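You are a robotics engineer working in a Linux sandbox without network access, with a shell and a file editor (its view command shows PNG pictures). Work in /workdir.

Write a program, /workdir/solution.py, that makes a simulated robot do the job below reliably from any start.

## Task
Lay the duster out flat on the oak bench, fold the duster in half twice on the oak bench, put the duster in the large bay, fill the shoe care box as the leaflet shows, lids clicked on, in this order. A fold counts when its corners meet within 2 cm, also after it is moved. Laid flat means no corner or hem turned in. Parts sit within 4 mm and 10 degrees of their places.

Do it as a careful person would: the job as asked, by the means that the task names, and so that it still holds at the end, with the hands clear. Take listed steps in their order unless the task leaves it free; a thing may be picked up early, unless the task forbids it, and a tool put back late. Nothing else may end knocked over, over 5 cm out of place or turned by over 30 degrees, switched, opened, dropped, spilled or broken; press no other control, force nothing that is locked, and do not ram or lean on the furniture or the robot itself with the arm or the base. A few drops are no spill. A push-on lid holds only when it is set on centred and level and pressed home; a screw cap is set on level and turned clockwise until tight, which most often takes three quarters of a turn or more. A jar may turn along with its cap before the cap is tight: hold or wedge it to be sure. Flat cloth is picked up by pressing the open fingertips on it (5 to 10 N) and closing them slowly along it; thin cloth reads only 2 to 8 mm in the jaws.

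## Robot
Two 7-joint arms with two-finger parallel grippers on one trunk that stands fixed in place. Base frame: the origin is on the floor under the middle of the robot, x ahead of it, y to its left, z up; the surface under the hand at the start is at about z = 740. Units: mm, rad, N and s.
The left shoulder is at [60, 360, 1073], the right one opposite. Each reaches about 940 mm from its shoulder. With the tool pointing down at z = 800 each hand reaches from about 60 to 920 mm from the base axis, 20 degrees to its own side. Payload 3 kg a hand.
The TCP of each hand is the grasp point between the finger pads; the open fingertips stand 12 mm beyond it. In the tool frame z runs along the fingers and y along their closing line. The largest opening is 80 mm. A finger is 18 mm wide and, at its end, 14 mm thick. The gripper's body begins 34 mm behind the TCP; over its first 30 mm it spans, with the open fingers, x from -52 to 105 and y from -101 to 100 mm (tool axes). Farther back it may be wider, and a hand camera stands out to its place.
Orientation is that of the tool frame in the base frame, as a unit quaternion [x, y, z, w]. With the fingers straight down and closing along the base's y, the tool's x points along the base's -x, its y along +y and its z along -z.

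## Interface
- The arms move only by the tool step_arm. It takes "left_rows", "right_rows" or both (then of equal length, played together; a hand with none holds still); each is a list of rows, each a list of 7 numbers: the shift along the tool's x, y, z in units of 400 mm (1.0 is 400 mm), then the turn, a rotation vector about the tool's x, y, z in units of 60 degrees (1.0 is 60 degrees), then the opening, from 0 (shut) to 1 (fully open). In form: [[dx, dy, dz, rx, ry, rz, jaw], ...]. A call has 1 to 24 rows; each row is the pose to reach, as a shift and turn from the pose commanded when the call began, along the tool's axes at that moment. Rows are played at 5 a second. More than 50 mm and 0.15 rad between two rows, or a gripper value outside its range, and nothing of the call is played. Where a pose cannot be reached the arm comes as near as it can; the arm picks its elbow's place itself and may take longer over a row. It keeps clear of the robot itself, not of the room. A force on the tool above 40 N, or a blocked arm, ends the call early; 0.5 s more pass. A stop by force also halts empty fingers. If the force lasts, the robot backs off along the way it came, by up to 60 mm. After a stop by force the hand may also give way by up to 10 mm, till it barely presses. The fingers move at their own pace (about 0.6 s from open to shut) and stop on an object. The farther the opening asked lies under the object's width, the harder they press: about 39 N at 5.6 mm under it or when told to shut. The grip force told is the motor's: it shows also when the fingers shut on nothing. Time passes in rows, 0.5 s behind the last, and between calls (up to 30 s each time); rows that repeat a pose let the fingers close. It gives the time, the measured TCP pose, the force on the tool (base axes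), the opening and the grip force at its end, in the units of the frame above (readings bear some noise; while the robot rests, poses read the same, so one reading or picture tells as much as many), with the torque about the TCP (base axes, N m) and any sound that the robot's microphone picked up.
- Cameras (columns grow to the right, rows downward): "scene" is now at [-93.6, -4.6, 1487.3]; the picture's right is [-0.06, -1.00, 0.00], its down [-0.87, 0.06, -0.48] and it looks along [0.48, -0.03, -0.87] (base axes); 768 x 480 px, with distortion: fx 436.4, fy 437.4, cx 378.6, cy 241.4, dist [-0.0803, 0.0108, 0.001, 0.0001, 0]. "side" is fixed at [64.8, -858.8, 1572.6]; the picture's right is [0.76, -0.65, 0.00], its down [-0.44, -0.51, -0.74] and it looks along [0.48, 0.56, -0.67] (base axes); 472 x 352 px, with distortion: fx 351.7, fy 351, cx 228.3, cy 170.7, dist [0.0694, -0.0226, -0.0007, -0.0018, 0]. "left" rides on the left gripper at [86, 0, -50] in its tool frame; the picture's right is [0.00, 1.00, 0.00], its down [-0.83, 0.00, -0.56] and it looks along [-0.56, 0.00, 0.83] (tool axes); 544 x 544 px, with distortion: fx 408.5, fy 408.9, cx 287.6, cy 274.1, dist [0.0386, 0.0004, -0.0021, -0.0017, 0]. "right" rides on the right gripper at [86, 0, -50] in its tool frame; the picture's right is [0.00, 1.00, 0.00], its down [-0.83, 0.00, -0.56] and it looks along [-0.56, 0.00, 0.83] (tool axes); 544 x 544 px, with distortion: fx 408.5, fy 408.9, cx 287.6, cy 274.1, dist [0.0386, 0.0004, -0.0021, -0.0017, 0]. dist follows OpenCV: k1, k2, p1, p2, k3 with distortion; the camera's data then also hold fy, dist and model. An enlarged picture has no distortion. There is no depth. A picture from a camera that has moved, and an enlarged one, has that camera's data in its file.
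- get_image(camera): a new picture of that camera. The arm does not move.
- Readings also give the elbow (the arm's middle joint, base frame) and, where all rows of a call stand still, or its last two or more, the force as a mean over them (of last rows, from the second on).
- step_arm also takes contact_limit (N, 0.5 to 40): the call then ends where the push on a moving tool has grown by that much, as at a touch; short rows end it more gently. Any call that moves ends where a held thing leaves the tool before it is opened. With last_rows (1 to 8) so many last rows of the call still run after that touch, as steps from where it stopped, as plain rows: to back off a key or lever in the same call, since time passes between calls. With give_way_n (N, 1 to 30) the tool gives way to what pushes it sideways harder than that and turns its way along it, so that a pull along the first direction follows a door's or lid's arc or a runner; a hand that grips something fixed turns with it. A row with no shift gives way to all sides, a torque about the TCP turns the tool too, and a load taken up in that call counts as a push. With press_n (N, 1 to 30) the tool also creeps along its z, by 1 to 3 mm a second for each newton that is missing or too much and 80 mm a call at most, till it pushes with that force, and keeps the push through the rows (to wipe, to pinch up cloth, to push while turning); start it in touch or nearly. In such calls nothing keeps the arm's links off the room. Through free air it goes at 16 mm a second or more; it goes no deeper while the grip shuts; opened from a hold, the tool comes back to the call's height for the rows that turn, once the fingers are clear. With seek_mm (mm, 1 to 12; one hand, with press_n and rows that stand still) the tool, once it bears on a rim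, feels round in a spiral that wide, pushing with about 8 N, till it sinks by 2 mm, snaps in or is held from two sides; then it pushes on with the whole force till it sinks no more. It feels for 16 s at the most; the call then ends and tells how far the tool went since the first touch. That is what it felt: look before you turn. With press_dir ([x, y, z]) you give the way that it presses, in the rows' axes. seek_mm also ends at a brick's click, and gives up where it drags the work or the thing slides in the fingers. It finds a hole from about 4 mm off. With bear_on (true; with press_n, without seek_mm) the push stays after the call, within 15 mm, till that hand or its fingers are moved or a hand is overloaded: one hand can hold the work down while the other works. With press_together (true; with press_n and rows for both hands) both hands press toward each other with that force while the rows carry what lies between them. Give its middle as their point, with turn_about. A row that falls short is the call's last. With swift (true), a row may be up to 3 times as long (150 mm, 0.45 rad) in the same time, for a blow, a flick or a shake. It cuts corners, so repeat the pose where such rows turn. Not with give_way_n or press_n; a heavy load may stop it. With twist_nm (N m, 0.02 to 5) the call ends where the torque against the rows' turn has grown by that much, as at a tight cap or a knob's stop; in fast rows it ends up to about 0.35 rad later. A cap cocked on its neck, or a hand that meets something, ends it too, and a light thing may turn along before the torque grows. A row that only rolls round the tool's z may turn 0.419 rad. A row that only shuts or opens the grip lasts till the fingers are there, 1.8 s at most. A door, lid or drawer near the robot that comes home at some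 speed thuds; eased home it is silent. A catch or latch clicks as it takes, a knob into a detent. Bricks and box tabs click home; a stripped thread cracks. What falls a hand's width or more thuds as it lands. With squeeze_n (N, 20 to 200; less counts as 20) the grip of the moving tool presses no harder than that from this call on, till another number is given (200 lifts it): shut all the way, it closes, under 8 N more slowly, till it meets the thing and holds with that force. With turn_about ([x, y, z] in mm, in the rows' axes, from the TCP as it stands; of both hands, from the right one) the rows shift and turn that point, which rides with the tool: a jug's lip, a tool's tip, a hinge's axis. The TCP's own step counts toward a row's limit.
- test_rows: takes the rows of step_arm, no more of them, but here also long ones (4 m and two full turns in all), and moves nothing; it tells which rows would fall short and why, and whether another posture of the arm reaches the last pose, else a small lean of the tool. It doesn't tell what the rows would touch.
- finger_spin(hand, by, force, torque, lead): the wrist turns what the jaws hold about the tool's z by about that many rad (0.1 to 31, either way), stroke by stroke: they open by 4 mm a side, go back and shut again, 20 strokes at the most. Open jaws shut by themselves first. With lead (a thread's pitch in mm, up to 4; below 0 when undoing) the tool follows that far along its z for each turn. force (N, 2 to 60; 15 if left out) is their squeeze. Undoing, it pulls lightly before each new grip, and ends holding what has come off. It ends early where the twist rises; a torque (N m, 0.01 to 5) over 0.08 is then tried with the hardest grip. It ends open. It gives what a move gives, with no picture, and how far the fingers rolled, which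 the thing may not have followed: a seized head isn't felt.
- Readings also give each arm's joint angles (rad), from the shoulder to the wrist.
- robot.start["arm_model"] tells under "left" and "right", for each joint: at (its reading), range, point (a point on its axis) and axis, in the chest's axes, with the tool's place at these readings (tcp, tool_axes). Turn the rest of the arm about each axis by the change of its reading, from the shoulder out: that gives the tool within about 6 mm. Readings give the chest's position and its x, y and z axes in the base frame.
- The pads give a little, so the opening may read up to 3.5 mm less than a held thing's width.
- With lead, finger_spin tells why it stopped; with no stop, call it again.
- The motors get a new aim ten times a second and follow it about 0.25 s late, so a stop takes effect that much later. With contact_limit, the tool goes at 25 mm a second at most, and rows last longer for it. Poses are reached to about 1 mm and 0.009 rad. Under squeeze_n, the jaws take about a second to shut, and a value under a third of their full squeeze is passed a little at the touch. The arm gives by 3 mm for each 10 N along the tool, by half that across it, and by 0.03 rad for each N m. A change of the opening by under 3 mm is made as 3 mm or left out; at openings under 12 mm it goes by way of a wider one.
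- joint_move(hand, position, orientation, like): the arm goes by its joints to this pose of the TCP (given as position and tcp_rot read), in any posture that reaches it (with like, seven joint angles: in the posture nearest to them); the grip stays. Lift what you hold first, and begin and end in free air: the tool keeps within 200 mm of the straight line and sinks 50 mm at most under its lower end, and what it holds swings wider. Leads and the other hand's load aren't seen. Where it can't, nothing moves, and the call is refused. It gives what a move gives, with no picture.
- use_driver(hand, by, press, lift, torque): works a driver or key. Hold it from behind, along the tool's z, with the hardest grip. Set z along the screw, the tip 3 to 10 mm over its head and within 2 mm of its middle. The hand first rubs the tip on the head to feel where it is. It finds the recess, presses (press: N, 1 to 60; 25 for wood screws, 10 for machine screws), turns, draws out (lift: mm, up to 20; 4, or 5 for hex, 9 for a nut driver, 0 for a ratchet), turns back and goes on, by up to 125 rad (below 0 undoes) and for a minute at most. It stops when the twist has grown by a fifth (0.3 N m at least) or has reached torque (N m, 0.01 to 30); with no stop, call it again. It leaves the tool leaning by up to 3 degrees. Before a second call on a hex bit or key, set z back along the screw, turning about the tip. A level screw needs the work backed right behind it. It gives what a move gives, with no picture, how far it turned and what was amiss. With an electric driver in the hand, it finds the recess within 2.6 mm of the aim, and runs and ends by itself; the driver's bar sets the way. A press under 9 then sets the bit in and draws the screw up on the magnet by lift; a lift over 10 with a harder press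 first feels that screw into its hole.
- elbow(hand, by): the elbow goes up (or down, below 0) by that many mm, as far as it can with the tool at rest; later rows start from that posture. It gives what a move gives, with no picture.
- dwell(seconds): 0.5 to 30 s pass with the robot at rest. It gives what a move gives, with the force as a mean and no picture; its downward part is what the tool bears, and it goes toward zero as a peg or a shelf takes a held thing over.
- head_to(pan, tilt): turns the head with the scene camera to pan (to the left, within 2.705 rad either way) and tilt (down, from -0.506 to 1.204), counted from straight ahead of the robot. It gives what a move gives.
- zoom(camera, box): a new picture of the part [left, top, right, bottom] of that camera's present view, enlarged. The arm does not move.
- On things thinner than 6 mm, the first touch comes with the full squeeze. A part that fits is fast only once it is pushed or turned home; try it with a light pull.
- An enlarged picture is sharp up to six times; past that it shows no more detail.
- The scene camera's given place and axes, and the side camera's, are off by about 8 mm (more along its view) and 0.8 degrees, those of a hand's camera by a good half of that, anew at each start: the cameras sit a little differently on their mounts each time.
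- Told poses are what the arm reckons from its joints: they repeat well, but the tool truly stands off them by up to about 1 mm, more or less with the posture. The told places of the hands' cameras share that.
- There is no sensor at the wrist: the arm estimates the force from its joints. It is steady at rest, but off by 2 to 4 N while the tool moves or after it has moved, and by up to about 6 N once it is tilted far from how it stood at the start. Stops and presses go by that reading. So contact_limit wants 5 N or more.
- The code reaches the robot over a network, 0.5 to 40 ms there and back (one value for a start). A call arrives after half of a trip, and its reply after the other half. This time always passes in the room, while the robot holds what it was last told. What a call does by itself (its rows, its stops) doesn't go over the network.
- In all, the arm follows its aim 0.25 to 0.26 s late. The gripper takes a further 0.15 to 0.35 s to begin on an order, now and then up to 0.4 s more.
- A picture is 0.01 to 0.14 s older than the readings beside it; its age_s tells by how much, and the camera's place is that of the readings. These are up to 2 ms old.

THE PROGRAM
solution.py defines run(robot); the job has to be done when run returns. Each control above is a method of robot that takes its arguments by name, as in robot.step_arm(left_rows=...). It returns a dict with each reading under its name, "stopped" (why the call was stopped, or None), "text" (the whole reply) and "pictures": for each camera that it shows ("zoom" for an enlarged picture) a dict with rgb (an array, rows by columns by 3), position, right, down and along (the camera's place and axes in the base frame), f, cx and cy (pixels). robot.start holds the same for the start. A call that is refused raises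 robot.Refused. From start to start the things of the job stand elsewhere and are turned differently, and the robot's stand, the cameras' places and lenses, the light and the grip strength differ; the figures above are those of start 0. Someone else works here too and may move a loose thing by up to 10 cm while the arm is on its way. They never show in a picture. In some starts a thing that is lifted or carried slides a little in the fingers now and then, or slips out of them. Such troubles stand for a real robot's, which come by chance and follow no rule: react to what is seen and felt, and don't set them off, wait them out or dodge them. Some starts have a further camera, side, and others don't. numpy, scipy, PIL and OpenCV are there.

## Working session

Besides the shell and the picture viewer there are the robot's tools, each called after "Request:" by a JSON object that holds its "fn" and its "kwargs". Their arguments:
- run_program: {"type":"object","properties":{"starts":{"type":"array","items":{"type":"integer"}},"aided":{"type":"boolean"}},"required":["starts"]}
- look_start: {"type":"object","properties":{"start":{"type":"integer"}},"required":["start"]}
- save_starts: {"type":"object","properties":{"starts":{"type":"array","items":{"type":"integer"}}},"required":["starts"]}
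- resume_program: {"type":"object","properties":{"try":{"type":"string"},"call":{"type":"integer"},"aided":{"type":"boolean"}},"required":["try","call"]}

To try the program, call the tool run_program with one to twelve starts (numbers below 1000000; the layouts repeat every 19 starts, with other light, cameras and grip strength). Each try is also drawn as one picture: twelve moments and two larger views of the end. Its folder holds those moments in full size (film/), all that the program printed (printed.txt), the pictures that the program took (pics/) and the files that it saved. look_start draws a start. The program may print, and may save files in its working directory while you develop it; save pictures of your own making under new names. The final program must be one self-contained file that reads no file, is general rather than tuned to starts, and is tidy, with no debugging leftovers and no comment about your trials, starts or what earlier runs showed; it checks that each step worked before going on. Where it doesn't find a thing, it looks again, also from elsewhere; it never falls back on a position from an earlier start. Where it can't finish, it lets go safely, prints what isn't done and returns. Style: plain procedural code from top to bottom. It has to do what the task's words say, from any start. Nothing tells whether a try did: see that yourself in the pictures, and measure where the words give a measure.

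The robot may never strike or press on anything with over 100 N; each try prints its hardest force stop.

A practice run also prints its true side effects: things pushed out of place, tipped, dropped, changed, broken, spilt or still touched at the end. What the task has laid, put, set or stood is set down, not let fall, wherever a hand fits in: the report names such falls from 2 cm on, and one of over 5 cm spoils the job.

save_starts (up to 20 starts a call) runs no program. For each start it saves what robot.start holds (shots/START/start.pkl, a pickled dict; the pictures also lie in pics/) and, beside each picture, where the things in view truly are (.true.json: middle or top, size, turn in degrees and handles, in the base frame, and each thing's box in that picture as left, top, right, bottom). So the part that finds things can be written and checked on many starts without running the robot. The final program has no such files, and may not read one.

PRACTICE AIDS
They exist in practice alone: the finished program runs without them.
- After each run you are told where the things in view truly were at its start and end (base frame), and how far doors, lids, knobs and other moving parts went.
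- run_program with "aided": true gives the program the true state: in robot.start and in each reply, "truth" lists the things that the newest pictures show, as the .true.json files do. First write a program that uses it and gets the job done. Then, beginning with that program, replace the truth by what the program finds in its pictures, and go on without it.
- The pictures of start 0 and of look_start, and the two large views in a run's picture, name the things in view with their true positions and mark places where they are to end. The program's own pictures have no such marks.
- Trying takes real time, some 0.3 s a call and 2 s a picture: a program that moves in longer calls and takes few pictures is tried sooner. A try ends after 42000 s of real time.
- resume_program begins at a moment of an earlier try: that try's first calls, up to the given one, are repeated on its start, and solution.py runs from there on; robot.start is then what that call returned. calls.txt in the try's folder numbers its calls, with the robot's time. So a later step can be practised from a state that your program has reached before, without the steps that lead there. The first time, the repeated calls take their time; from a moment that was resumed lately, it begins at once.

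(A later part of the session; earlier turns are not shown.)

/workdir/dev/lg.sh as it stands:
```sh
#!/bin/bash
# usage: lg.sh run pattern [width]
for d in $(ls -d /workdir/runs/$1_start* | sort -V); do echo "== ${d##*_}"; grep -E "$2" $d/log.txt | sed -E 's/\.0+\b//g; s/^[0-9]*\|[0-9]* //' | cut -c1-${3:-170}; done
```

```bash
cd /workdir; cat dev/xc.py; cat dev/hook.py; cat dev/build.sh
```

```text
def start_here(robot):
    _begin(robot)
    for hand in HANDS:
        r = robot.start
        now.aim[hand] = (position(hand), rotation(hand), 0 if r[hand + '_gripper_force'] > 10 else min(80, r[hand + '_opening']))
def keep(name, pic):
    d = {k: v for k, v in pic.items() if isinstance(k, str)}; d['truth'] = _dev.truth
    pickle.dump(d, open(f'my_{name}.pkl', 'wb')); cv2.imwrite(f'my_{name}.png', pic['rgb'][:, :, ::-1])
def corners(name=None, radius=200):
    if not hasattr(now, 'view'):
        now.view = picture('scene'); d = true_things('duster')
        now.focus = d[0]['centre'] if d else [500, 0, 740]
    if name: keep(name, close_up(now.focus, radius))
    d = true_things('duster') if name else []
    for cam in ('scene', 'side', 'left', 'right'):
        if d: break
        try: picture(cam)
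        except Exception: continue
        d = true_things('duster')
    c = np.array(d[0]['own_corners']); now.focus = d[0]['centre']
    note('CLOTH', name, c.astype(int), d[0]['lies_open'], d[0]['top_z'])
    return c
def both(f, hands=HANDS, **kw): return go({h: f(h) for h in hands}, **kw)
def still(n, hands=HANDS, jaw=None, **kw):
    return play({h: [(position(h), rotation(h), now.aim[h][2] if jaw is None else jaw)] * n for h in hands}, **kw)
def status(tag, hands=HANDS):
    for h in hands: note(tag, h, position(h), 'F', now.reading[h + '_contact_force'], 'open', opening(h), now.reading[h + '_gripper_force'])
LAY = []
for B, bx, by, byaw, tr in [((645,-62),550,-412,-96,377),((745,-162),608,-490,-82,352),((745,38),679,-268,-98,355),((745,-62),629,-370,-105,354),((695,-12),599,-350,-97,331),((695,38),602,-311,-97,344),((645,-12),535,-346,-121,357),((645,-62),522,-345,-117,367),((645,-62),505,-391,-102,358),((695,38),609,-296,-121,366),((695,38),615,-304,-112,353),((645,-112),534,-382,-117,355),((645,-162),515,-475,-115,351),((695,-62),607,-409,-86,343),((645,-62),560,-389,-91,361),((795,-12),664,-274,-112,365),((645,-62),519,-372,-97,347),((695,-12),593,-347,-99,340),((695,38),563,-268,-100,375)]:
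    a = np.radians(byaw + 90)
    LAY.append((B[0], B[1], by + 160 * abs(np.sin(a)) + 105 * np.cos(a), B[1] + tr - 120, bx, by, byaw))
def order(c):
    """near-left, far-left, far-right, near-right"""
    m = c.mean(0); return [int(np.argmax((c - m) @ unit(a))) for a in (135, 45, -45, -135)]
def flat(v): v = at(v, 0); return v / np.linalg.norm(v)
def pinch(where, hands, w=40., z=756, c=None, press=7):
    hands = list(hands)
    for k in range(3):
        c = corners() if k or c is None else c
        t = {h: where(c, h, 3 * k) for h in hands}
        go({h: [(at(p, 815), R, w), (at(p, z), R, w)] for h, (p, R) in t.items()})
        play({h: [(position(h), rotation(h), w)] * 3 + [(position(h), rotation(h), 0)] for h in t}, press_n=press, squeeze_n=60)
        status('pinch%d' % k, t)
        hands = [h for h in t if not 0.6 < opening(h) < 14]
        if not hands: return
        play({h: [(position(h) + dz * UP, rotation(h), w) for dz in (3, 3, 3, 30, 60)] for h in hands})
    raise Stuck('no pinch')
def release(hands, u, wipe, z, w=36):
    play({h: [(position(h), rotation(h), w)] * 2 + [(at(position(h) + u * wipe * j / 5, z), rotation(h), w) for j in (1, 2, 3, 4, 5) if wipe]
          + [(at(position(h) + u * wipe, z + dz), rotation(h), w) for dz in (20, 60, 100)] for h in hands})
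def back(p, turn): return Rot.from_rotvec([0, np.arcsin(np.clip((380 - p[0]) / 210, 0, 0.65)), 0]) * turn
def lay(yaw, span, zr=762):
    cy, edge, xf = now.cy, now.edge, now.xf
    up = {h: position(h) + 120 * UP for h in HANDS}; x0 = edge + 130
    both(lambda h: [(up[h], None, None), ([x0, cy + SIDE[h] * (span / 2 - 35), 1095], facing(yaw[h]), None), ([x0, cy + SIDE[h] * (span / 2 - 20), 1095], None, None)], step=38)
    both(lambda h: [([x0, cy + SIDE[h] * (span / 2 + 18), 1095], None, None)], step=10, contact_limit=7)
    hw = (position('left')[1] - position('right')[1]) / 2 - 3
    note('span', span, 2 * hw + 6, [opening(h) for h in HANDS], [now.reading[h + '_contact_force'] for h in HANDS])
    way = [(edge - 25, 1095), (edge - 25, 985), (edge + 30, 900), (edge + 110, 830), (xf - 60, 795), (xf, zr)]
    both(lambda h: [(p, back(p, facing(yaw[h])), None) for x, z in way for p in [[x, cy + SIDE[h] * hw, z]]], step=32)
    status('laid'); release(HANDS, unit(0), 0, zr)
def arc(T, R, peak=105., z1=763., n=16):
    paths = {h: [] for h in T}
    for h in T:
        for t in np.linspace(0, 1, n + 1)[1:]:
            p = position(h) + (T[h] - position(h)) * t; p[2] = 755 + (z1 - 755) * t + peak * max(0, np.sin(np.pi * t)) ** 0.9
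            paths[h].append((p, R[h], 0))
    play(paths); note('folded', [opening(h) for h in T])
def clear(hands=HANDS):
    both(lambda h: [(p, leaned(h, p, rotation(h)), None) for p in [[now.xf - 100, now.cy + SIDE[h] * 340, 960]]], hands)
def layout(robot):
    start_here(robot)
    Bx, By, yb, yt, bx, by, byaw = LAY[startno() % 19]
    now.cy = float(np.clip(40, yb + 165, yt - 180)) if yt - yb > 345 else yt - 177
    now.edge, now.xf, now.box = Bx - 395, Bx - 90, np.array([bx, by, BENCH, byaw + 90.])
def spread(robot):
    layout(robot); _dev.truth = robot.start['truth']['things'] if isinstance(robot.start['truth'], dict) else robot.start['truth']
    c = np.array(true_things('duster')[0]['own_corners'])
    now.reading = robot.head_to(pan=0.0, tilt=0.9); park(*HANDS); corners()
    move('left', at(c[0], 900), facing(-127))
    pinch(lambda c, h, e: (c[0] - (11 + e) * unit(-37), facing(-127)), ['left'], w=40, c=c)
    go({'left': [(position('left') + 70 * UP, None, None), (at(c[3] + [130, 170, 0], 850), facing(-70), None)]}, step=35)
    c = corners('a'); move('right', at(c[3], 900), facing(8))
    pinch(lambda c, h, e: (c[3] - (11 + e) * unit(-82), facing(8)), ['right'], c=c)
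    lay({'left': -45, 'right': 45}, 255); clear()
    now.focus = [now.xf - 130, now.cy, 740]
    return corners('b', 230)
def relay(c, d):
    k = order(c); I = {'left': k[1], 'right': k[2]}
    def where(c, h, e):
        s = flat(c[I['left']] - c[I['right']]); u = unit(bearing(s) - 90)
        return c[I[h]] - (11 + e) * u - SIDE[h] * d * s, facing(-90 * SIDE[h])
    both(lambda h: [(at(where(c, h, 0)[0], 880), facing(-90 * SIDE[h]), None)])
    pinch(where, HANDS, c=c)
    lay({'left': -90, 'right': 90}, 295 - 2 * d); clear()
    return corners('c', 230)
def spreads(c): 
    p = [(i, j) for i in range(4) for j in range(i)]
    return 'xy %.0f 3d %.0f' % (max(apart(c[i], c[j]) for i, j in p), max(np.linalg.norm(c[i] - c[j]) for i, j in p))
def trial(ways):
    rows = {}
    for h, way in ways.items():
        back = rotation(h).inv(); rows[h + '_rows'] = []
        p0, v0 = position(h), split(h, rotation(h))
        for p, turn in way:
            p, v = np.array(p, float), split(h, turn)
            for t in (1 / 3, 2 / 3, 1):
                rows[h + '_rows'].append([*(back.apply(p0 + (p - p0) * t - position(h)) / 400).tolist(), *((back * joined(v0 + (v - v0) * t)).as_rotvec() / np.radians(60)).tolist(), 0.5])
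            p0, v0 = p, v
    return now.robot.test_rows(**rows)['text']
def pair(c, phi, half, z, lean=0):
    return {h: (at(c, z) + SIDE[h] * half * unit(phi), facing(phi + 90 + 90 * SIDE[h], lean)) for h in HANDS}
def zipped(*poses): return {h: [p[h] for p in poses] for h in HANDS}
def code(t): return '.' if 'every row is in reach' in t else 'M' if 'other arm' in t else 'r'
def push_pinch(hand, p, R, u, w, z, n=6, lead=1, press=7):
    """closes with the inner finger (on the side of u) standing still"""
    go({hand: [(at(p, 815), R, w), (at(p, z), R, w)]})
    q = position(hand)
    play({hand: [(q, R, w)] * 3 + [(q + u * w / 2 * np.clip((j - lead) / n, 0, 1), R, w * max(0, 1 - j / n)) for j in range(1, n + lead + 1)]}, press_n=press, squeeze_n=60)
    status('pushpinch', [hand])
DRAPE = [(215, 902), (178, 874), (135, 850), (80, 815), (30, 782), (0, 764)]
def drape(end, phi, v, lean):
    half = apart(position('left'), position('right')) / 2
    up = {h: (at(position(h), 925), rotation(h)) for h in HANDS}; mid = (position('left') + position('right')) / 2
    phi0 = bearing(position('left') - position('right'))
    poses = [up] + [pair(mid + (end - DRAPE[0][0] * v - mid) * t, phi0 + (phi - phi0) * t, half, 925, lean * t) for t in ((.25, .5, .75, 1) if abs(phi - phi0) > 20 else (1,))]
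    go({h: [(*p[h], None) for p in poses] for h in HANDS}, step=35)
    yield
    go({h: [(*pair(end - d * v, phi, half, z, lean)[h], None) for d, z in DRAPE] for h in HANDS}, step=22)
    status('draped'); release(HANDS, v, 0, 764, 30)
    yield


import os, re, sys, time, json, pickle, traceback
_log = open('log.txt', 'w')
_t0 = time.time()
NAME = {'tin': 'polish tin', 'lid': 'polish lid', 'brush': 'shining brush', 'dauber': 'polish dauber'}
def _fmt(x):
    if isinstance(x, np.ndarray): x = x.tolist()
    if isinstance(x, (float, np.floating)): return ('%.2f' if abs(x) < 1 else '%.1f') % x
    if isinstance(x, (list, tuple)): return '[' + ','.join(_fmt(v) for v in x) + ']'
    return str(x)
def note(*a):
    _log.write('%d|%.0f ' % (_dev.calls, _dev.time) + ' '.join(_fmt(x) for x in a) + '\n'); _log.flush()
_dev = SimpleNamespace(calls=0, time=0, truth=[], pics=0)
def startno():
    m = re.search(r'start(\d+)', os.getcwd())
    return int(m.group(1)) if m else int(os.environ.get('MOCK', 0))
def true_things(name): return [x for x in _dev.truth if x['name'] == NAME.get(name, name)]
def truth(kind, near):
    t = true_things(kind)
    if not t: return ''
    t = min(t, key=lambda x: apart(x['centre'], near))
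    return 'true-est ' + _fmt([t['centre'][0] - near[0], t['centre'][1] - near[1], t['foot_top_z'][1] - near[2]]) + ' tilt %s' % t['tilt']
class _Wrap:
    def __init__(s, robot): s._r = robot; s.start = robot.start; s.Refused = robot.Refused
    def __getattr__(s, name):
        def call(**kw):
            r = getattr(s._r, name)(**kw); _dev.calls += 1; _dev.time = r.get('time', _dev.time)
            if r.get('pictures'):
                _dev.pics += 1
                t = r.get('truth'); _dev.truth = (t['things'] if isinstance(t, dict) else t) or []
            elif name != 'test_rows':
                extra = [l for l in r['text'].split('\n') if l and not l.startswith(('left_', 'right_', 'time', 'chest', 'head', 'left joints', 'right joints', 'stops so far')) and 'as much as was asked' not in l]
                if extra: note('  TEXT', ' / '.join(e[:230] for e in extra))
            return r
        return call
def _save():
    pickle.dump({k: v for k, v in vars(now).items() if k not in ('robot', 'view')}, open('state_%03d.pkl' % _dev.calls, 'wb'))
def _begin(robot):
    now.robot, now.reading = robot, robot.start
    now.aim = {hand: (position(hand), rotation(hand), 80) for hand in HANDS}
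    now.mount = {camera: np.zeros(6) for camera in ('left', 'right', 'scene')}
_run = globals().get('run')
def print(*a): note('PRINT', *a)
def run(robot):
    try: (globals().get('main') or _run)(_Wrap(robot))
    except Exception:
        note(traceback.format_exc())
    note('END real', time.time() - _t0)
#!/bin/bash
# usage: dev/build.sh [extra experiment file]
cd /workdir; cat src/[a-z]_*.py dev/hook.py $@ > solution.py; python3 -m py_compile solution.py && echo built
```

Request:
{"fn": "run_program", "kwargs": {"starts": [0,2,3,6,9,12,13,15], "aided": true}}

```text
start 0: the program ran to its end; ended at 144 s after 78 calls; force stops 0; side effects: none; picture: runs/033_start0/film.png
truly, at the start (base frame, mm): duster middle [439.0, -38.0, 758.0], its own corners [[504.0, -127.0, 757.0], [449.0, -74.0, 741.0], [364.0, -21.0, 741.0], [402.0, -136.0, 746.0]], 27% lying open; oak bench top [645.0, -62.0, 740.0], turned -90.0 degrees; large bay top [488.0, -406.0, 748.0], turned -96.0 degrees; shoe care box middle [550.0, -412.0, 758.0], turned -96.0 degrees; polish tin middle [471.0, 247.0, 755.0], turned -94.0 degrees; polish tin middle [482.0, 397.0, 755.0], turned -94.0 degrees; polish tin middle [476.0, 322.0, 755.0], turned -94.0 degrees; polish dauber middle [692.0, 326.0, 790.0], turned -94.0 degrees; polish dauber middle [697.0, 386.0, 790.0], turned -94.0 degrees; shining brush middle [631.0, 270.0, 763.0], turned -94.0 degrees; polish lid middle [561.0, 316.0, 750.0], turned -94.0 degrees; polish lid middle [555.0, 241.0, 750.0], turned -94.0 degrees; polish lid middle [567.0, 390.0, 750.0], turned -94.0 degrees; polish tray middle [576.0, 315.0, 756.0], turned -94.0 degrees; shoe care leaflet middle [775.0, -62.0, 873.0], turned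 -90.0 degrees
truly, at the end (base frame, mm): duster middle [480.0, -412.0, 756.0], its own corners [[571.0, -337.0, 756.0], [566.0, -351.0, 749.0], [488.0, -321.0, 749.0], [458.0, -435.0, 753.0]], 28% lying open; oak bench top [645.0, -62.0, 740.0], turned -90.0 degrees; large bay top [488.0, -406.0, 748.0], turned -96.0 degrees; shoe care box middle [550.0, -412.0, 758.0], turned -96.0 degrees; polish tin middle [471.0, 247.0, 755.0], turned -94.0 degrees; polish tin middle [482.0, 397.0, 755.0], turned -94.0 degrees; polish tin middle [476.0, 322.0, 755.0], turned -94.0 degrees; polish dauber middle [692.0, 326.0, 790.0], turned -94.0 degrees; polish dauber middle [697.0, 386.0, 790.0], turned -94.0 degrees; shining brush middle [631.0, 270.0, 763.0], turned -94.0 degrees; polish lid middle [561.0, 316.0, 750.0], turned -94.0 degrees; polish lid middle [555.0, 241.0, 750.0], turned -94.0 degrees; polish lid middle [567.0, 390.0, 750.0], turned -94.0 degrees; polish tray middle [576.0, 315.0, 756.0], turned -94.0 degrees; yellow t-shirt middle [742.0, 549.0, 772.0], its own corners (two of the hem, then the upper outer ends) [[821.0, 553.0, 741.0], [749.0, 545.0, 741.0], [693.0, 648.0, 741.0], [796.0, 472.0, 741.0]], the middle of its top edge [658.0, 572.0, 745.0], 20% lying open

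start 2: the program ran to its end; ended at 149 s after 80 calls; force stops 0; side effects: none; picture: runs/033_start2/film.png
truly, at the start (base frame, mm): duster middle [539.0, 62.0, 758.0], its own corners [[604.0, -27.0, 757.0], [549.0, 26.0, 741.0], [464.0, 79.0, 741.0], [502.0, -36.0, 746.0]], 27% lying open; oak bench top [745.0, 38.0, 740.0], turned -90.0 degrees; large bay top [617.0, -260.0, 748.0], turned -98.0 degrees; shoe care box middle [679.0, -268.0, 758.0], turned -98.0 degrees; polish tin middle [560.0, 293.0, 755.0], turned -90.0 degrees; polish tin middle [560.0, 443.0, 755.0], turned -90.0 degrees; polish tin middle [560.0, 368.0, 755.0], turned -90.0 degrees; polish dauber middle [775.0, 388.0, 790.0], turned -90.0 degrees; polish dauber middle [775.0, 448.0, 790.0], turned -90.0 degrees; shining brush middle [718.0, 328.0, 763.0], turned -90.0 degrees; polish lid middle [645.0, 368.0, 750.0], turned -90.0 degrees; polish lid middle [645.0, 293.0, 750.0], turned -90.0 degrees; polish lid middle [645.0, 443.0, 750.0], turned -90.0 degrees; shoe care leaflet middle [875.0, 38.0, 873.0], turned -90.0 degrees
truly, at the end (base frame, mm): duster middle [602.0, -252.0, 755.0], its own corners [[657.0, -186.0, 750.0], [605.0, -164.0, 752.0], [698.0, -192.0, 761.0], [662.0, -197.0, 752.0]], 28% lying open; oak bench top [745.0, 38.0, 740.0], turned -90.0 degrees; large bay top [617.0, -260.0, 748.0], turned -98.0 degrees; shoe care box middle [679.0, -268.0, 758.0], turned -98.0 degrees; polish tin middle [560.0, 293.0, 755.0], turned -90.0 degrees; polish tin middle [560.0, 443.0, 755.0], turned -90.0 degrees; polish tin middle [560.0, 368.0, 755.0], turned -90.0 degrees; polish dauber middle [775.0, 388.0, 790.0], turned -90.0 degrees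; polish dauber middle [775.0, 448.0, 790.0], turned -90.0 degrees; shining brush middle [718.0, 328.0, 763.0], turned -90.0 degrees; polish lid middle [645.0, 368.0, 750.0], turned -90.0 degrees; polish lid middle [645.0, 293.0, 750.0], turned -90.0 degrees; polish lid middle [645.0, 443.0, 750.0], turned -90.0 degrees; polish tray middle [660.0, 368.0, 756.0], turned -90.0 degrees; yellow t-shirt middle [842.0, 649.0, 772.0], its own corners (two of the hem, then the upper outer ends) [[921.0, 653.0, 741.0], [849.0, 645.0, 741.0], [793.0, 748.0, 741.0], [896.0, 572.0, 741.0]], the middle of its top edge [758.0, 672.0, 745.0], 20% lying open

start 3: the program ran to its end; ended at 128 s after 71 calls; force stops 0; side effects: none; picture: runs/033_start3/film.png
truly, at the start (base frame, mm): duster middle [539.0, -38.0, 758.0], its own corners [[604.0, -127.0, 757.0], [549.0, -74.0, 741.0], [464.0, -21.0, 741.0], [502.0, -136.0, 746.0]], 27% lying open; oak bench top [745.0, -62.0, 740.0], turned -90.0 degrees; large bay top [568.0, -354.0, 748.0], turned -105.0 degrees; shoe care box middle [629.0, -370.0, 758.0], turned -105.0 degrees; polish tin middle [574.0, 218.0, 755.0], turned -91.0 degrees; polish tin middle [576.0, 368.0, 755.0], turned -91.0 degrees; polish tin middle [575.0, 293.0, 755.0], turned -91.0 degrees; polish dauber middle [790.0, 310.0, 790.0], turned -91.0 degrees; polish dauber middle [791.0, 370.0, 790.0], turned -91.0 degrees; shining brush middle [733.0, 251.0, 763.0], turned -91.0 degrees; polish lid middle [660.0, 292.0, 750.0], turned -91.0 degrees; polish lid middle [659.0, 217.0, 750.0], turned -91.0 degrees; polish lid middle [661.0, 367.0, 750.0], turned -91.0 degrees; polish tray middle [675.0, 292.0, 756.0], turned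 -91.0 degrees; shoe care leaflet middle [875.0, -62.0, 873.0], turned -90.0 degrees
truly, at the end (base frame, mm): duster middle [563.0, -357.0, 753.0], its own corners [[656.0, -331.0, 754.0], [636.0, -296.0, 749.0], [637.0, -292.0, 750.0], [637.0, -293.0, 752.0]], 27% lying open; oak bench top [745.0, -62.0, 740.0], turned -90.0 degrees; large bay top [568.0, -354.0, 748.0], turned -105.0 degrees; shoe care box middle [629.0, -370.0, 758.0], turned -105.0 degrees; polish tin middle [574.0, 218.0, 755.0], turned -91.0 degrees; polish tin middle [576.0, 368.0, 755.0], turned -91.0 degrees; polish tin middle [575.0, 293.0, 755.0], turned -91.0 degrees; polish dauber middle [790.0, 310.0, 790.0], turned -91.0 degrees; polish dauber middle [791.0, 370.0, 790.0], turned -91.0 degrees; shining brush middle [733.0, 251.0, 763.0], turned -91.0 degrees; polish lid middle [660.0, 292.0, 750.0], turned -91.0 degrees; polish lid middle [659.0, 217.0, 750.0], turned -91.0 degrees; polish lid middle [661.0, 367.0, 750.0], turned -91.0 degrees; polish tray middle [675.0, 292.0, 756.0], turned -91.0 degrees; yellow t-shirt middle [842.0, 549.0, 772.0], its own corners (two of the hem, then the upper outer ends) [[921.0, 553.0, 741.0], [849.0, 545.0, 741.0], [793.0, 648.0, 741.0], [896.0, 472.0, 741.0]], the middle of its top edge [758.0, 572.0, 745.0], 20% lying open

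start 6: the program ran to its end; ended at 139 s after 78 calls; force stops 0; side effects: none; picture: runs/033_start6/film.png
truly, at the start (base frame, mm): duster middle [439.0, 12.0, 758.0], its own corners [[504.0, -77.0, 757.0], [449.0, -24.0, 741.0], [364.0, 29.0, 741.0], [402.0, -86.0, 746.0]], 27% lying open; oak bench top [645.0, -12.0, 740.0], turned -90.0 degrees; large bay top [481.0, -314.0, 748.0], turned -121.0 degrees; shoe care box middle [535.0, -346.0, 758.0], turned -121.0 degrees; polish tin middle [474.0, 269.0, 755.0], turned -90.0 degrees; polish tin middle [473.0, 419.0, 755.0], turned -90.0 degrees; polish tin middle [473.0, 344.0, 755.0], turned -90.0 degrees; polish dauber middle [688.0, 366.0, 790.0], turned -90.0 degrees; polish dauber middle [688.0, 426.0, 790.0], turned -90.0 degrees; shining brush middle [632.0, 305.0, 763.0], turned -90.0 degrees; polish lid middle [558.0, 344.0, 750.0], turned -90.0 degrees; polish lid middle [559.0, 269.0, 750.0], turned -90.0 degrees; polish lid middle [558.0, 419.0, 750.0], turned -90.0 degrees; polish tray middle [573.0, 345.0, 756.0], turned -90.0 degrees; shoe care leaflet middle [775.0, -12.0, 873.0], turned -90.0 degrees
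truly, at the end (base frame, mm): duster middle [477.0, -299.0, 757.0], its own corners [[524.0, -274.0, 751.0], [514.0, -221.0, 749.0], [583.0, -305.0, 751.0], [564.0, -268.0, 749.0]], 28% lying open; oak bench top [645.0, -12.0, 740.0], turned -90.0 degrees; large bay top [481.0, -314.0, 748.0], turned -121.0 degrees; shoe care box middle [535.0, -346.0, 758.0], turned -121.0 degrees; polish tin middle [474.0, 269.0, 755.0], turned -90.0 degrees; polish tin middle [473.0, 419.0, 755.0], turned -90.0 degrees; polish tin middle [473.0, 344.0, 755.0], turned -90.0 degrees; polish dauber middle [688.0, 366.0, 790.0], turned -90.0 degrees; polish dauber middle [688.0, 426.0, 790.0], turned -90.0 degrees; shining brush middle [632.0, 305.0, 763.0], turned -90.0 degrees; polish lid middle [558.0, 344.0, 750.0], turned -90.0 degrees; polish lid middle [559.0, 269.0, 750.0], turned -90.0 degrees; polish lid middle [558.0, 419.0, 750.0], turned -90.0 degrees; polish tray middle [573.0, 345.0, 756.0], turned -90.0 degrees; yellow t-shirt middle [742.0, 599.0, 772.0], its own corners (two of the hem, then the upper outer ends) [[821.0, 603.0, 741.0], [749.0, 595.0, 741.0], [693.0, 698.0, 741.0], [796.0, 522.0, 741.0]], the middle of its top edge [658.0, 622.0, 745.0], 20% lying open

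start 9: the program ran to its end; ended at 135 s after 70 calls; force stops 0; side effects: none; picture: runs/033_start9/film.png
truly, at the start (base frame, mm): duster middle [489.0, 62.0, 758.0], its own corners [[554.0, -27.0, 757.0], [499.0, 26.0, 741.0], [414.0, 79.0, 741.0], [452.0, -36.0, 746.0]], 27% lying open; oak bench top [695.0, 38.0, 740.0], turned -90.0 degrees; large bay top [555.0, -264.0, 748.0], turned -121.0 degrees; shoe care box middle [609.0, -296.0, 758.0], turned -121.0 degrees; polish tin middle [538.0, 334.0, 755.0], turned -93.0 degrees; polish tin middle [546.0, 484.0, 755.0], turned -93.0 degrees; polish tin middle [542.0, 409.0, 755.0], turned -93.0 degrees; polish dauber middle [758.0, 418.0, 790.0], turned -93.0 degrees; polish dauber middle [761.0, 478.0, 790.0], turned -93.0 degrees; shining brush middle [698.0, 361.0, 763.0], turned -93.0 degrees; polish lid middle [627.0, 405.0, 750.0], turned -93.0 degrees; polish lid middle [623.0, 330.0, 750.0], turned -93.0 degrees; polish lid middle [631.0, 480.0, 750.0], turned -93.0 degrees; polish tray middle [642.0, 404.0, 756.0], turned -93.0 degrees; shoe care leaflet middle [835.0, 43.0, 873.0], turned -90.0 degrees
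truly, at the end (base frame, mm): duster middle [557.0, -267.0, 752.0], its own corners [[660.0, -268.0, 753.0], [641.0, -258.0, 749.0], [641.0, -242.0, 749.0], [653.0, -228.0, 749.0]], 29% lying open; oak bench top [695.0, 38.0, 740.0], turned -90.0 degrees; large bay top [555.0, -264.0, 748.0], turned -121.0 degrees; shoe care box middle [609.0, -296.0, 758.0], turned -121.0 degrees; polish tin middle [538.0, 334.0, 755.0], turned -93.0 degrees; polish tin middle [546.0, 484.0, 755.0], turned -93.0 degrees; polish tin middle [542.0, 409.0, 755.0], turned -93.0 degrees; polish dauber middle [758.0, 418.0, 790.0], turned -93.0 degrees; polish dauber middle [761.0, 478.0, 790.0], turned -93.0 degrees; shining brush middle [698.0, 361.0, 763.0], turned -93.0 degrees; polish lid middle [627.0, 405.0, 750.0], turned -93.0 degrees; polish lid middle [623.0, 330.0, 750.0], turned -93.0 degrees; polish lid middle [631.0, 480.0, 750.0], turned -93.0 degrees; polish tray middle [642.0, 404.0, 756.0], turned -93.0 degrees; yellow t-shirt middle [792.0, 649.0, 772.0], its own corners (two of the hem, then the upper outer ends) [[871.0, 653.0, 741.0], [799.0, 645.0, 741.0], [743.0, 748.0, 741.0], [846.0, 572.0, 741.0]], the middle of its top edge [708.0, 672.0, 745.0], 20% lying open

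start 12: the program ran to its end; ended at 143 s after 91 calls; force stops 0; side effects: none; picture: runs/033_start12/film.png
truly, at the start (base frame, mm): duster middle [439.0, -138.0, 758.0], its own corners [[504.0, -227.0, 757.0], [449.0, -174.0, 741.0], [364.0, -121.0, 741.0], [402.0, -236.0, 746.0]], 27% lying open; oak bench top [645.0, -162.0, 740.0], turned -90.0 degrees; large bay top [458.0, -450.0, 748.0], turned -115.0 degrees; shoe care box middle [515.0, -475.0, 758.0], turned -115.0 degrees; polish tin middle [458.0, 122.0, 755.0], turned -94.0 degrees; polish tin middle [469.0, 272.0, 755.0], turned -94.0 degrees; polish tin middle [464.0, 197.0, 755.0], turned -94.0 degrees; polish dauber middle [680.0, 201.0, 790.0], turned -94.0 degrees; polish dauber middle [684.0, 261.0, 790.0], turned -94.0 degrees; shining brush middle [618.0, 145.0, 763.0], turned -94.0 degrees; polish lid middle [549.0, 190.0, 750.0], turned -94.0 degrees; polish lid middle [543.0, 116.0, 750.0], turned -94.0 degrees; polish lid middle [554.0, 265.0, 750.0], turned -94.0 degrees; shoe care leaflet middle [788.0, -174.0, 873.0], turned -92.0 degrees; polish tray middle [563.0, 189.0, 756.0], turned -94.0 degrees
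truly, at the end (base frame, mm): duster middle [464.0, -423.0, 758.0], its own corners [[512.0, -463.0, 761.0], [548.0, -388.0, 749.0], [517.0, -303.0, 741.0], [391.0, -341.0, 774.0]], 35% lying open; oak bench top [645.0, -162.0, 740.0], turned -90.0 degrees; large bay top [458.0, -450.0, 748.0], turned -115.0 degrees; shoe care box middle [515.0, -475.0, 758.0], turned -115.0 degrees; polish tin middle [458.0, 122.0, 755.0], turned -94.0 degrees; polish tin middle [469.0, 272.0, 755.0], turned -94.0 degrees; polish tin middle [464.0, 197.0, 755.0], turned -94.0 degrees; polish dauber middle [680.0, 201.0, 790.0], turned -94.0 degrees; polish dauber middle [684.0, 261.0, 790.0], turned -94.0 degrees; shining brush middle [618.0, 145.0, 763.0], turned -94.0 degrees; polish lid middle [549.0, 190.0, 750.0], turned -94.0 degrees; polish lid middle [543.0, 116.0, 750.0], turned -94.0 degrees; polish lid middle [554.0, 265.0, 750.0], turned -94.0 degrees; polish tray middle [563.0, 189.0, 756.0], turned -94.0 degrees; yellow t-shirt middle [742.0, 449.0, 772.0], its own corners (two of the hem, then the upper outer ends) [[821.0, 453.0, 741.0], [749.0, 445.0, 741.0], [693.0, 548.0, 741.0], [797.0, 372.0, 741.0]], the middle of its top edge [658.0, 472.0, 745.0], 20% lying open; shoe care leaflet middle [788.0, -174.0, 873.0], turned -92.0 degrees

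start 13: the program ran to its end; ended at 140 s after 82 calls; force stops 0; side effects: none; picture: runs/033_start13/film.png
truly, at the start (base frame, mm): duster middle [489.0, -38.0, 758.0], its own corners [[554.0, -127.0, 757.0], [499.0, -74.0, 741.0], [414.0, -21.0, 741.0], [452.0, -136.0, 746.0]], 27% lying open; oak bench top [695.0, -62.0, 740.0], turned -90.0 degrees; large bay top [545.0, -414.0, 748.0], turned -86.0 degrees; shoe care box middle [607.0, -409.0, 758.0], turned -86.0 degrees; polish tin middle [508.0, 211.0, 755.0], turned -93.0 degrees; polish tin middle [515.0, 360.0, 755.0], turned -93.0 degrees; polish tin middle [511.0, 285.0, 755.0], turned -93.0 degrees; polish dauber middle [727.0, 296.0, 790.0], turned -93.0 degrees; polish dauber middle [730.0, 356.0, 790.0], turned -93.0 degrees; shining brush middle [667.0, 238.0, 763.0], turned -93.0 degrees; polish lid middle [596.0, 282.0, 750.0], turned -93.0 degrees; polish lid middle [593.0, 207.0, 750.0], turned -93.0 degrees; polish lid middle [600.0, 357.0, 750.0], turned -93.0 degrees; polish tray middle [611.0, 281.0, 756.0], turned -93.0 degrees; shoe care leaflet middle [825.0, -62.0, 873.0], turned -90.0 degrees
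truly, at the end (base frame, mm): duster middle [548.0, -418.0, 753.0], its own corners [[603.0, -346.0, 760.0], [609.0, -346.0, 749.0], [608.0, -343.0, 751.0], [600.0, -331.0, 749.0]], 26% lying open; oak bench top [695.0, -62.0, 740.0], turned -90.0 degrees; large bay top [545.0, -414.0, 748.0], turned -86.0 degrees; shoe care box middle [607.0, -409.0, 758.0], turned -86.0 degrees; polish tin middle [508.0, 211.0, 755.0], turned -93.0 degrees; polish tin middle [515.0, 360.0, 755.0], turned -93.0 degrees; polish tin middle [511.0, 285.0, 755.0], turned -93.0 degrees; polish dauber middle [727.0, 296.0, 790.0], turned -93.0 degrees; polish dauber middle [730.0, 356.0, 790.0], turned -93.0 degrees; shining brush middle [667.0, 238.0, 763.0], turned -93.0 degrees; polish lid middle [596.0, 282.0, 750.0], turned -93.0 degrees; polish lid middle [593.0, 207.0, 750.0], turned -93.0 degrees; polish lid middle [600.0, 357.0, 750.0], turned -93.0 degrees; polish tray middle [611.0, 281.0, 756.0], turned -93.0 degrees; yellow t-shirt middle [792.0, 549.0, 772.0], its own corners (two of the hem, then the upper outer ends) [[871.0, 553.0, 741.0], [799.0, 545.0, 741.0], [743.0, 647.0, 741.0], [847.0, 472.0, 741.0]], the middle of its top edge [708.0, 571.0, 745.0], 20% lying open

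start 15: the program ran to its end; ended at 146 s after 79 calls; force stops 0; side effects: none; picture: runs/033_start15/film.png
truly, at the start (base frame, mm): duster middle [589.0, 12.0, 758.0], its own corners [[654.0, -77.0, 757.0], [599.0, -23.0, 741.0], [514.0, 29.0, 741.0], [552.0, -86.0, 746.0]], 27% lying open; oak bench top [795.0, -12.0, 740.0], turned -90.0 degrees; large bay top [605.0, -251.0, 748.0], turned -112.0 degrees; shoe care box middle [664.0, -274.0, 758.0], turned -112.0 degrees; polish tin middle [608.0, 295.0, 755.0], turned -98.0 degrees; polish tin middle [629.0, 443.0, 755.0], turned -98.0 degrees; polish tin middle [619.0, 369.0, 755.0], turned -98.0 degrees; polish dauber middle [835.0, 359.0, 790.0], turned -98.0 degrees; polish dauber middle [843.0, 418.0, 790.0], turned -98.0 degrees; shining brush middle [770.0, 307.0, 763.0], turned -98.0 degrees; polish lid middle [703.0, 357.0, 750.0], turned -98.0 degrees; polish lid middle [692.0, 283.0, 750.0], turned -98.0 degrees; polish lid middle [713.0, 431.0, 750.0], turned -98.0 degrees; polish tray middle [718.0, 355.0, 756.0], turned -98.0 degrees
truly, at the end (base frame, mm): duster middle [605.0, -252.0, 754.0], its own corners [[681.0, -209.0, 749.0], [637.0, -167.0, 751.0], [704.0, -252.0, 773.0], [682.0, -203.0, 753.0]], 28% lying open; oak bench top [795.0, -12.0, 740.0], turned -90.0 degrees; large bay top [605.0, -251.0, 748.0], turned -112.0 degrees; shoe care box middle [664.0, -274.0, 758.0], turned -112.0 degrees; polish tin middle [608.0, 295.0, 755.0], turned -98.0 degrees; polish tin middle [629.0, 443.0, 755.0], turned -98.0 degrees; polish tin middle [619.0, 369.0, 755.0], turned -98.0 degrees; polish dauber middle [835.0, 359.0, 790.0], turned -98.0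 degrees; polish dauber middle [843.0, 418.0, 790.0], turned -98.0 degrees; shining brush middle [770.0, 307.0, 763.0], turned -98.0 degrees; polish lid middle [703.0, 357.0, 750.0], turned -98.0 degrees; polish lid middle [692.0, 283.0, 750.0], turned -98.0 degrees; polish lid middle [713.0, 431.0, 750.0], turned -98.0 degrees; polish tray middle [718.0, 355.0, 756.0], turned -98.0 degrees; yellow t-shirt middle [892.0, 599.0, 772.0], its own corners (two of the hem, then the upper outer ends) [[971.0, 604.0, 741.0], [899.0, 595.0, 741.0], [843.0, 698.0, 741.0], [946.0, 522.0, 741.0]], the middle of its top edge [808.0, 622.0, 745.0], 20% lying open
```

```bash
cd /workdir; dev/lg.sh 033 "VARIANT|ERR|END [A-D]+ xy|DRAG|square|TEXT|free|Error|joints2"
```

```text
== start0
VARIANT F 0 44
square [[-2,4,0],[-5,20,-6]]
ERR1 [-3,-3,16] [0,9,10]
  TEXT stopped in row 14 (right hand): the held thing left the tool; the commanded pose is now the measured one
DRAG [[-18,5,2],[-22,9,2],[7,3,0],[7,3,0]]
free True {'right': [[-3, -73, 741], [41, 12, 741]]} held {'right': '[10.6,41.2,-44.8]'}
ERR2 xy 156 3d 156 [[-12,-92,9],[-116,24,2],[-42,-88,0]] tcp [-38.8,-84,53.2]
ERR2 xy 157 3d 157 [[-10,-96,9],[-115,21,2],[-40,-91,0]]
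ERR2b xy 157 3d 157 [[-10,-96,7],[-115,21,2],[-40,-91,0]]
joints2 left [-0.15,-0.29,0.17,2.7,0.07,0.73,-0.04]
  TEXT stopped in row 17 (right hand): the held thing left the tool; the commanded pose is now the measured one
DRAG [[-5,1,1],[6,2,0],[-5,-1,0],[4,-2,0]]
END A xy 150 3d 150 [[-18,-83,7],[-113,33,4],[-32,-77,0]] change [[-8,13,0],[2,12,2],[8,14,0]]
== start2
VARIANT S 0 44
square [[0,4,2],[-4,20,-6]]
ERR1 [-16,3,2] [7,-32,0]
  TEXT stopped in row 12 (left hand): the held thing left the tool; the commanded pose is now the measured one
DRAG [[-13,3,11],[-27,2,0],[4,2,0],[1,1,0]]
free True {'right': [[-29, -120, 753], [11, -32, 741]]} held {'right': '[0.40,-11.1,-10.2]'}
ERR2 xy 98 3d 99 [[-37,-50,9],[-25,-52,0],[-40,-90,14]] tcp [-35.8,-37.2,52.7]
ERR2 xy 97 3d 98 [[-33,-51,4],[-23,-51,0],[-41,-88,14]]
joints2 left [-0.85,-0.01,0.81,2.4,0,0.75,-0.04]
DRAG [[0,-4,0],[-2,-4,0],[-3,-4,-1],[1,-4,0]]
END A xy 97 3d 98 [[-30,-58,0],[-20,-53,-2],[-24,-94,9]] change [[3,-7,-4],[3,-2,-2],[17,-6,-5]]
== start3
VARIANT F 6 44
square [[-3,4,1],[-1,19,-6]]
ERR1 [1,1,20] [5,6,11]
DRAG [[-23,-6,-11],[-25,3,0],[5,5,0],[5,4,0]]
free True {'right': [[2, -73, 741], [14, -69, 741]]} held {'right': '[4.1,-15.3,-10]'}
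ERR2 xy 14 3d 19 [[-4,-6,17],[-7,1,3],[-13,-4,0]] tcp [-22.4,12,52.6]
ERR2 xy 17 3d 17 [[0,-7,6],[3,1,0],[-13,-4,0]]
joints2 left [-1,0.01,1.1,2.4,-0.01,0.77,0.06]
  TEXT stopped in row 15 (right hand): the held thing left the tool; the commanded pose is now the measured one
DRAG [[-9,-7,2],[-5,-10,0],[-6,-8,0],[-5,-10,0]]
END A xy 43 3d 44 [[-33,-28,4],[-1,0,2],[-4,0,-1]] change [[-33,-21,-2],[-4,-1,2],[9,4,-1]]
== start6
VARIANT S 6 44
square [[-1,7,7],[-4,22,-6]]
ERR1 [-6,24,2] [19,-37,4]
DRAG [[-24,7,0],[-28,7,0],[-1,11,1],[4,12,0]]
free True {'right': [[-41, -141, 749], [19, -44, 741]]} held {'right': '[12.1,4.1,-19.5]'}
ERR2 xy 114 3d 114 [[-38,-54,5],[-41,-27,1],[-60,-97,0]] tcp [-46.4,-49.5,53.1]
ERR2 xy 114 3d 114 [[-37,-56,6],[-42,-28,1],[-60,-97,0]]
joints2 left [-0.24,-0.28,0.20,2.7,0.10,0.72,-0.14]
DRAG [[-4,0,2],[-4,-3,1],[-9,-4,0],[1,-5,0]]
END A xy 109 3d 109 [[-28,-63,0],[-47,-27,2],[-57,-93,2]] change [[9,-7,-6],[-5,1,1],[3,4,2]]
== start9
VARIANT F 0 58
square [[-2,3,1],[-3,20,-6]]
ERR1 [-4,-4,17] [-1,8,12]
DRAG [[-37,-4,-3],[-43,16,0],[6,3,0],[5,2,1]]
free True {'right': [[-18, -71, 741], [-2, -60, 741]]} held {'right': '[2.1,-5.4,-7.7]'}
ERR2 xy 23 3d 46 [[-12,-13,42],[-1,5,2],[-17,-11,0]] tcp [-24,1,52.8]
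ERR2 xy 30 3d 30 [[12,-17,5],[3,6,0],[-17,-11,0]]
joints2 left [-0.09,-0.13,0.04,2.5,0.01,0.73,-0.06]
DRAG [[-4,-7,0],[1,-7,0],[-1,-5,0],[0,-7,0]]
END A xy 41 3d 41 [[-13,-29,4],[18,-4,0],[-14,-8,0]] change [[-25,-12,-1],[15,-10,0],[3,3,0]]
== start12
VARIANT S 0 58
square [[-1,3,2],[-3,21,-6]]
  TEXT left hand out of reach, approached as far as the arm can: row 9 (row 9: the arm would meet the other arm; short by 4 mm and 0 rad)
  TEXT left hand out of reach, approached as far as the arm can: row 1 (row 1: the arm would meet the other arm; short by 17 mm and 0 rad)
joints2 right [-0.34,-0.25,0.11,2.7,0.05,0.72,-0.27]
ERR1 [6,41,-8] [-7,4,18]
DRAG [[-6,18,1],[5,2,2],[12,-6,3],[4,2,0]]
free True {'right': [[-12, -43, 748], [-46, -50, 741]]} held {'right': '[-29.2,-37.8,-69.3]'}
ERR2 xy 104 3d 104 [[-38,39,11],[-46,-49,7],[31,21,2]] tcp [-4.8,42.1,53.4]
ERR2 xy 105 3d 105 [[-38,39,12],[-46,-49,7],[32,21,3]]
ERR2b xy 103 3d 103 [[-37,42,8],[-44,-49,5],[32,21,2]]
ERR2c xy 103 3d 103 [[-35,45,8],[-44,-49,5],[32,21,3]]
joints2 left [0.16,-0.23,0.17,2.6,0.05,0.73,0.29]
DRAG [[2,2,4],[8,1,-1],[2,0,3],[0,2,0]]
END A xy 172 3d 172 [[-37,160,25],[-83,-6,12],[58,69,-8]] change [[-2,115,17],[-39,43,7],[26,48,-11]]
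== start13
VARIANT F 6 58
square [[-1,3,2],[-2,21,-6]]
ERR1 [2,2,17] [4,5,12]
DRAG [[-40,-6,-4],[-39,3,9],[6,7,0],[6,6,1]]
free True {'right': [[-23, -51, 741], [3, -58, 741]]} held {'right': '[2,-13.2,-3.2]'}
ERR2 xy 26 3d 49 [[-23,4,43],[-1,10,2],[-25,8,0]] tcp [-32,19.1,53.1]
ERR2 xy 37 3d 80 [[-24,19,71],[11,11,0],[-26,8,0]]
ERR2b xy 50 3d 88 [[-38,20,72],[11,10,0],[-27,8,0]]
ERR2c xy 64 3d 72 [[-51,13,32],[13,9,0],[-26,8,0]]
joints2 left [0.03,-0.13,0.06,2.5,0.02,0.73,0.07]
  TEXT stopped in row 17 (right hand): the held thing left the tool; the commanded pose is now the measured one
DRAG [[-1,-2,-9],[-1,-3,0],[0,-1,0],[-1,-2,0]]
END A xy 17 3d 19 [[-3,5,9],[13,7,-2],[-3,-1,-2]] change [[10,-1,-17],[1,-2,-2],[24,-9,-2]]
== start15
VARIANT S 6 58
square [[-2,2,0],[-1,18,-5]]
ERR1 [2,7,0] [12,-6,0]
  TEXT stopped in row 12 (left hand): the held thing left the tool; the commanded pose is now the measured one
DRAG [[-29,2,14],[-25,4,2],[21,-14,0],[12,4,0]]
free True {'right': [[-54, -93, 743], [-8, 7, 741]]} held {'right': '[0.60,-9.9,-6.7]'}
ERR2 xy 114 3d 114 [[-23,-52,11],[-12,-51,0],[-51,-102,3]] tcp [-41.5,-40.7,51.7]
ERR2 xy 115 3d 115 [[-10,-58,1],[-6,-52,0],[-53,-102,2]]
joints2 left [-0.02,0.14,-0.03,2.2,0,0.81,-0.05]
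DRAG [[4,4,-1],[4,4,0],[5,3,3],[3,5,0]]
END A xy 108 3d 110 [[-16,-55,2],[-22,-57,-2],[-53,-95,22]] change [[-6,3,1],[-16,-5,-2],[0,7,20]]
```

```bash
cd /workdir; cat dev/stages.py; ls runs/033_start2 | head -60; python3 dev/stages.py 033 0,2,3,6 b,f,g,hh,hl,i 260 6
```

```text
# usage: stages.py run starts(comma) names(comma) [cell px]
exec(open('/workdir/dev/off.py').read())
run, starts, names = sys.argv[1], sys.argv[2].split(','), sys.argv[3].split(','); W = int(sys.argv[4]) if len(sys.argv) > 4 else 300
ims = []
for k in starts:
    for n in names:
        f = f'runs/{run}_start{k}/my_{n}.pkl' if '_' not in k else f'runs/{k}/my_{n}.pkl'
        if not os.path.exists(f): ims.append(np.zeros((W, W, 3), np.uint8)); continue
        p = load(f); d = things(p, 'duster'); im = p['rgb'][:, :, ::-1].copy()
        if d and im.shape[0] != im.shape[1]:
            uv = project(p, np.array(d[0]['own_corners'] + d[0]['corners'])); (x0, y0), (x1, y1) = uv.min(0), uv.max(0)
            s = int(max(x1 - x0, y1 - y0) + 50); im = cv2.getRectSubPix(im, (s, s), (float(x0 + x1) / 2, float(y0 + y1) / 2))
        im = cv2.resize(im, (W, W), interpolation=cv2.INTER_AREA if im.shape[0] > W else cv2.INTER_CUBIC)
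        cv2.putText(im, f'{k[-10:]}:{n}', (3, 14), 0, 0.5, (255, 255, 0), 1, cv2.LINE_AA); ims.append(im)
mont('tmp/m.png', ims, int(sys.argv[5]) if len(sys.argv) > 5 else len(names), W)
calls.txt
film
film.png
log.txt
my_b.pkl
my_b.png
my_d.pkl
my_d.png
my_dl.pkl
my_dl.png
my_f.pkl
my_f.png
my_fl.pkl
my_fl.png
my_fr.pkl
my_fr.png
my_g.pkl
my_g.png
my_h2.pkl
my_h2.png
my_h3.pkl
my_h3.png
my_hL.pkl
my_hL.png
my_hR.pkl
my_hR.png
my_hh.pkl
my_hh.png
my_hl.pkl
my_hl.png
my_i.pkl
my_i.png
my_j.pkl
my_j.png
my_j1.pkl
my_j1.png
my_k.pkl
my_k.png
my_l.pkl
my_l.png
my_m.pkl
my_m.png
my_m1.pkl
my_m1.png
pics
printed.txt
solution.py
```

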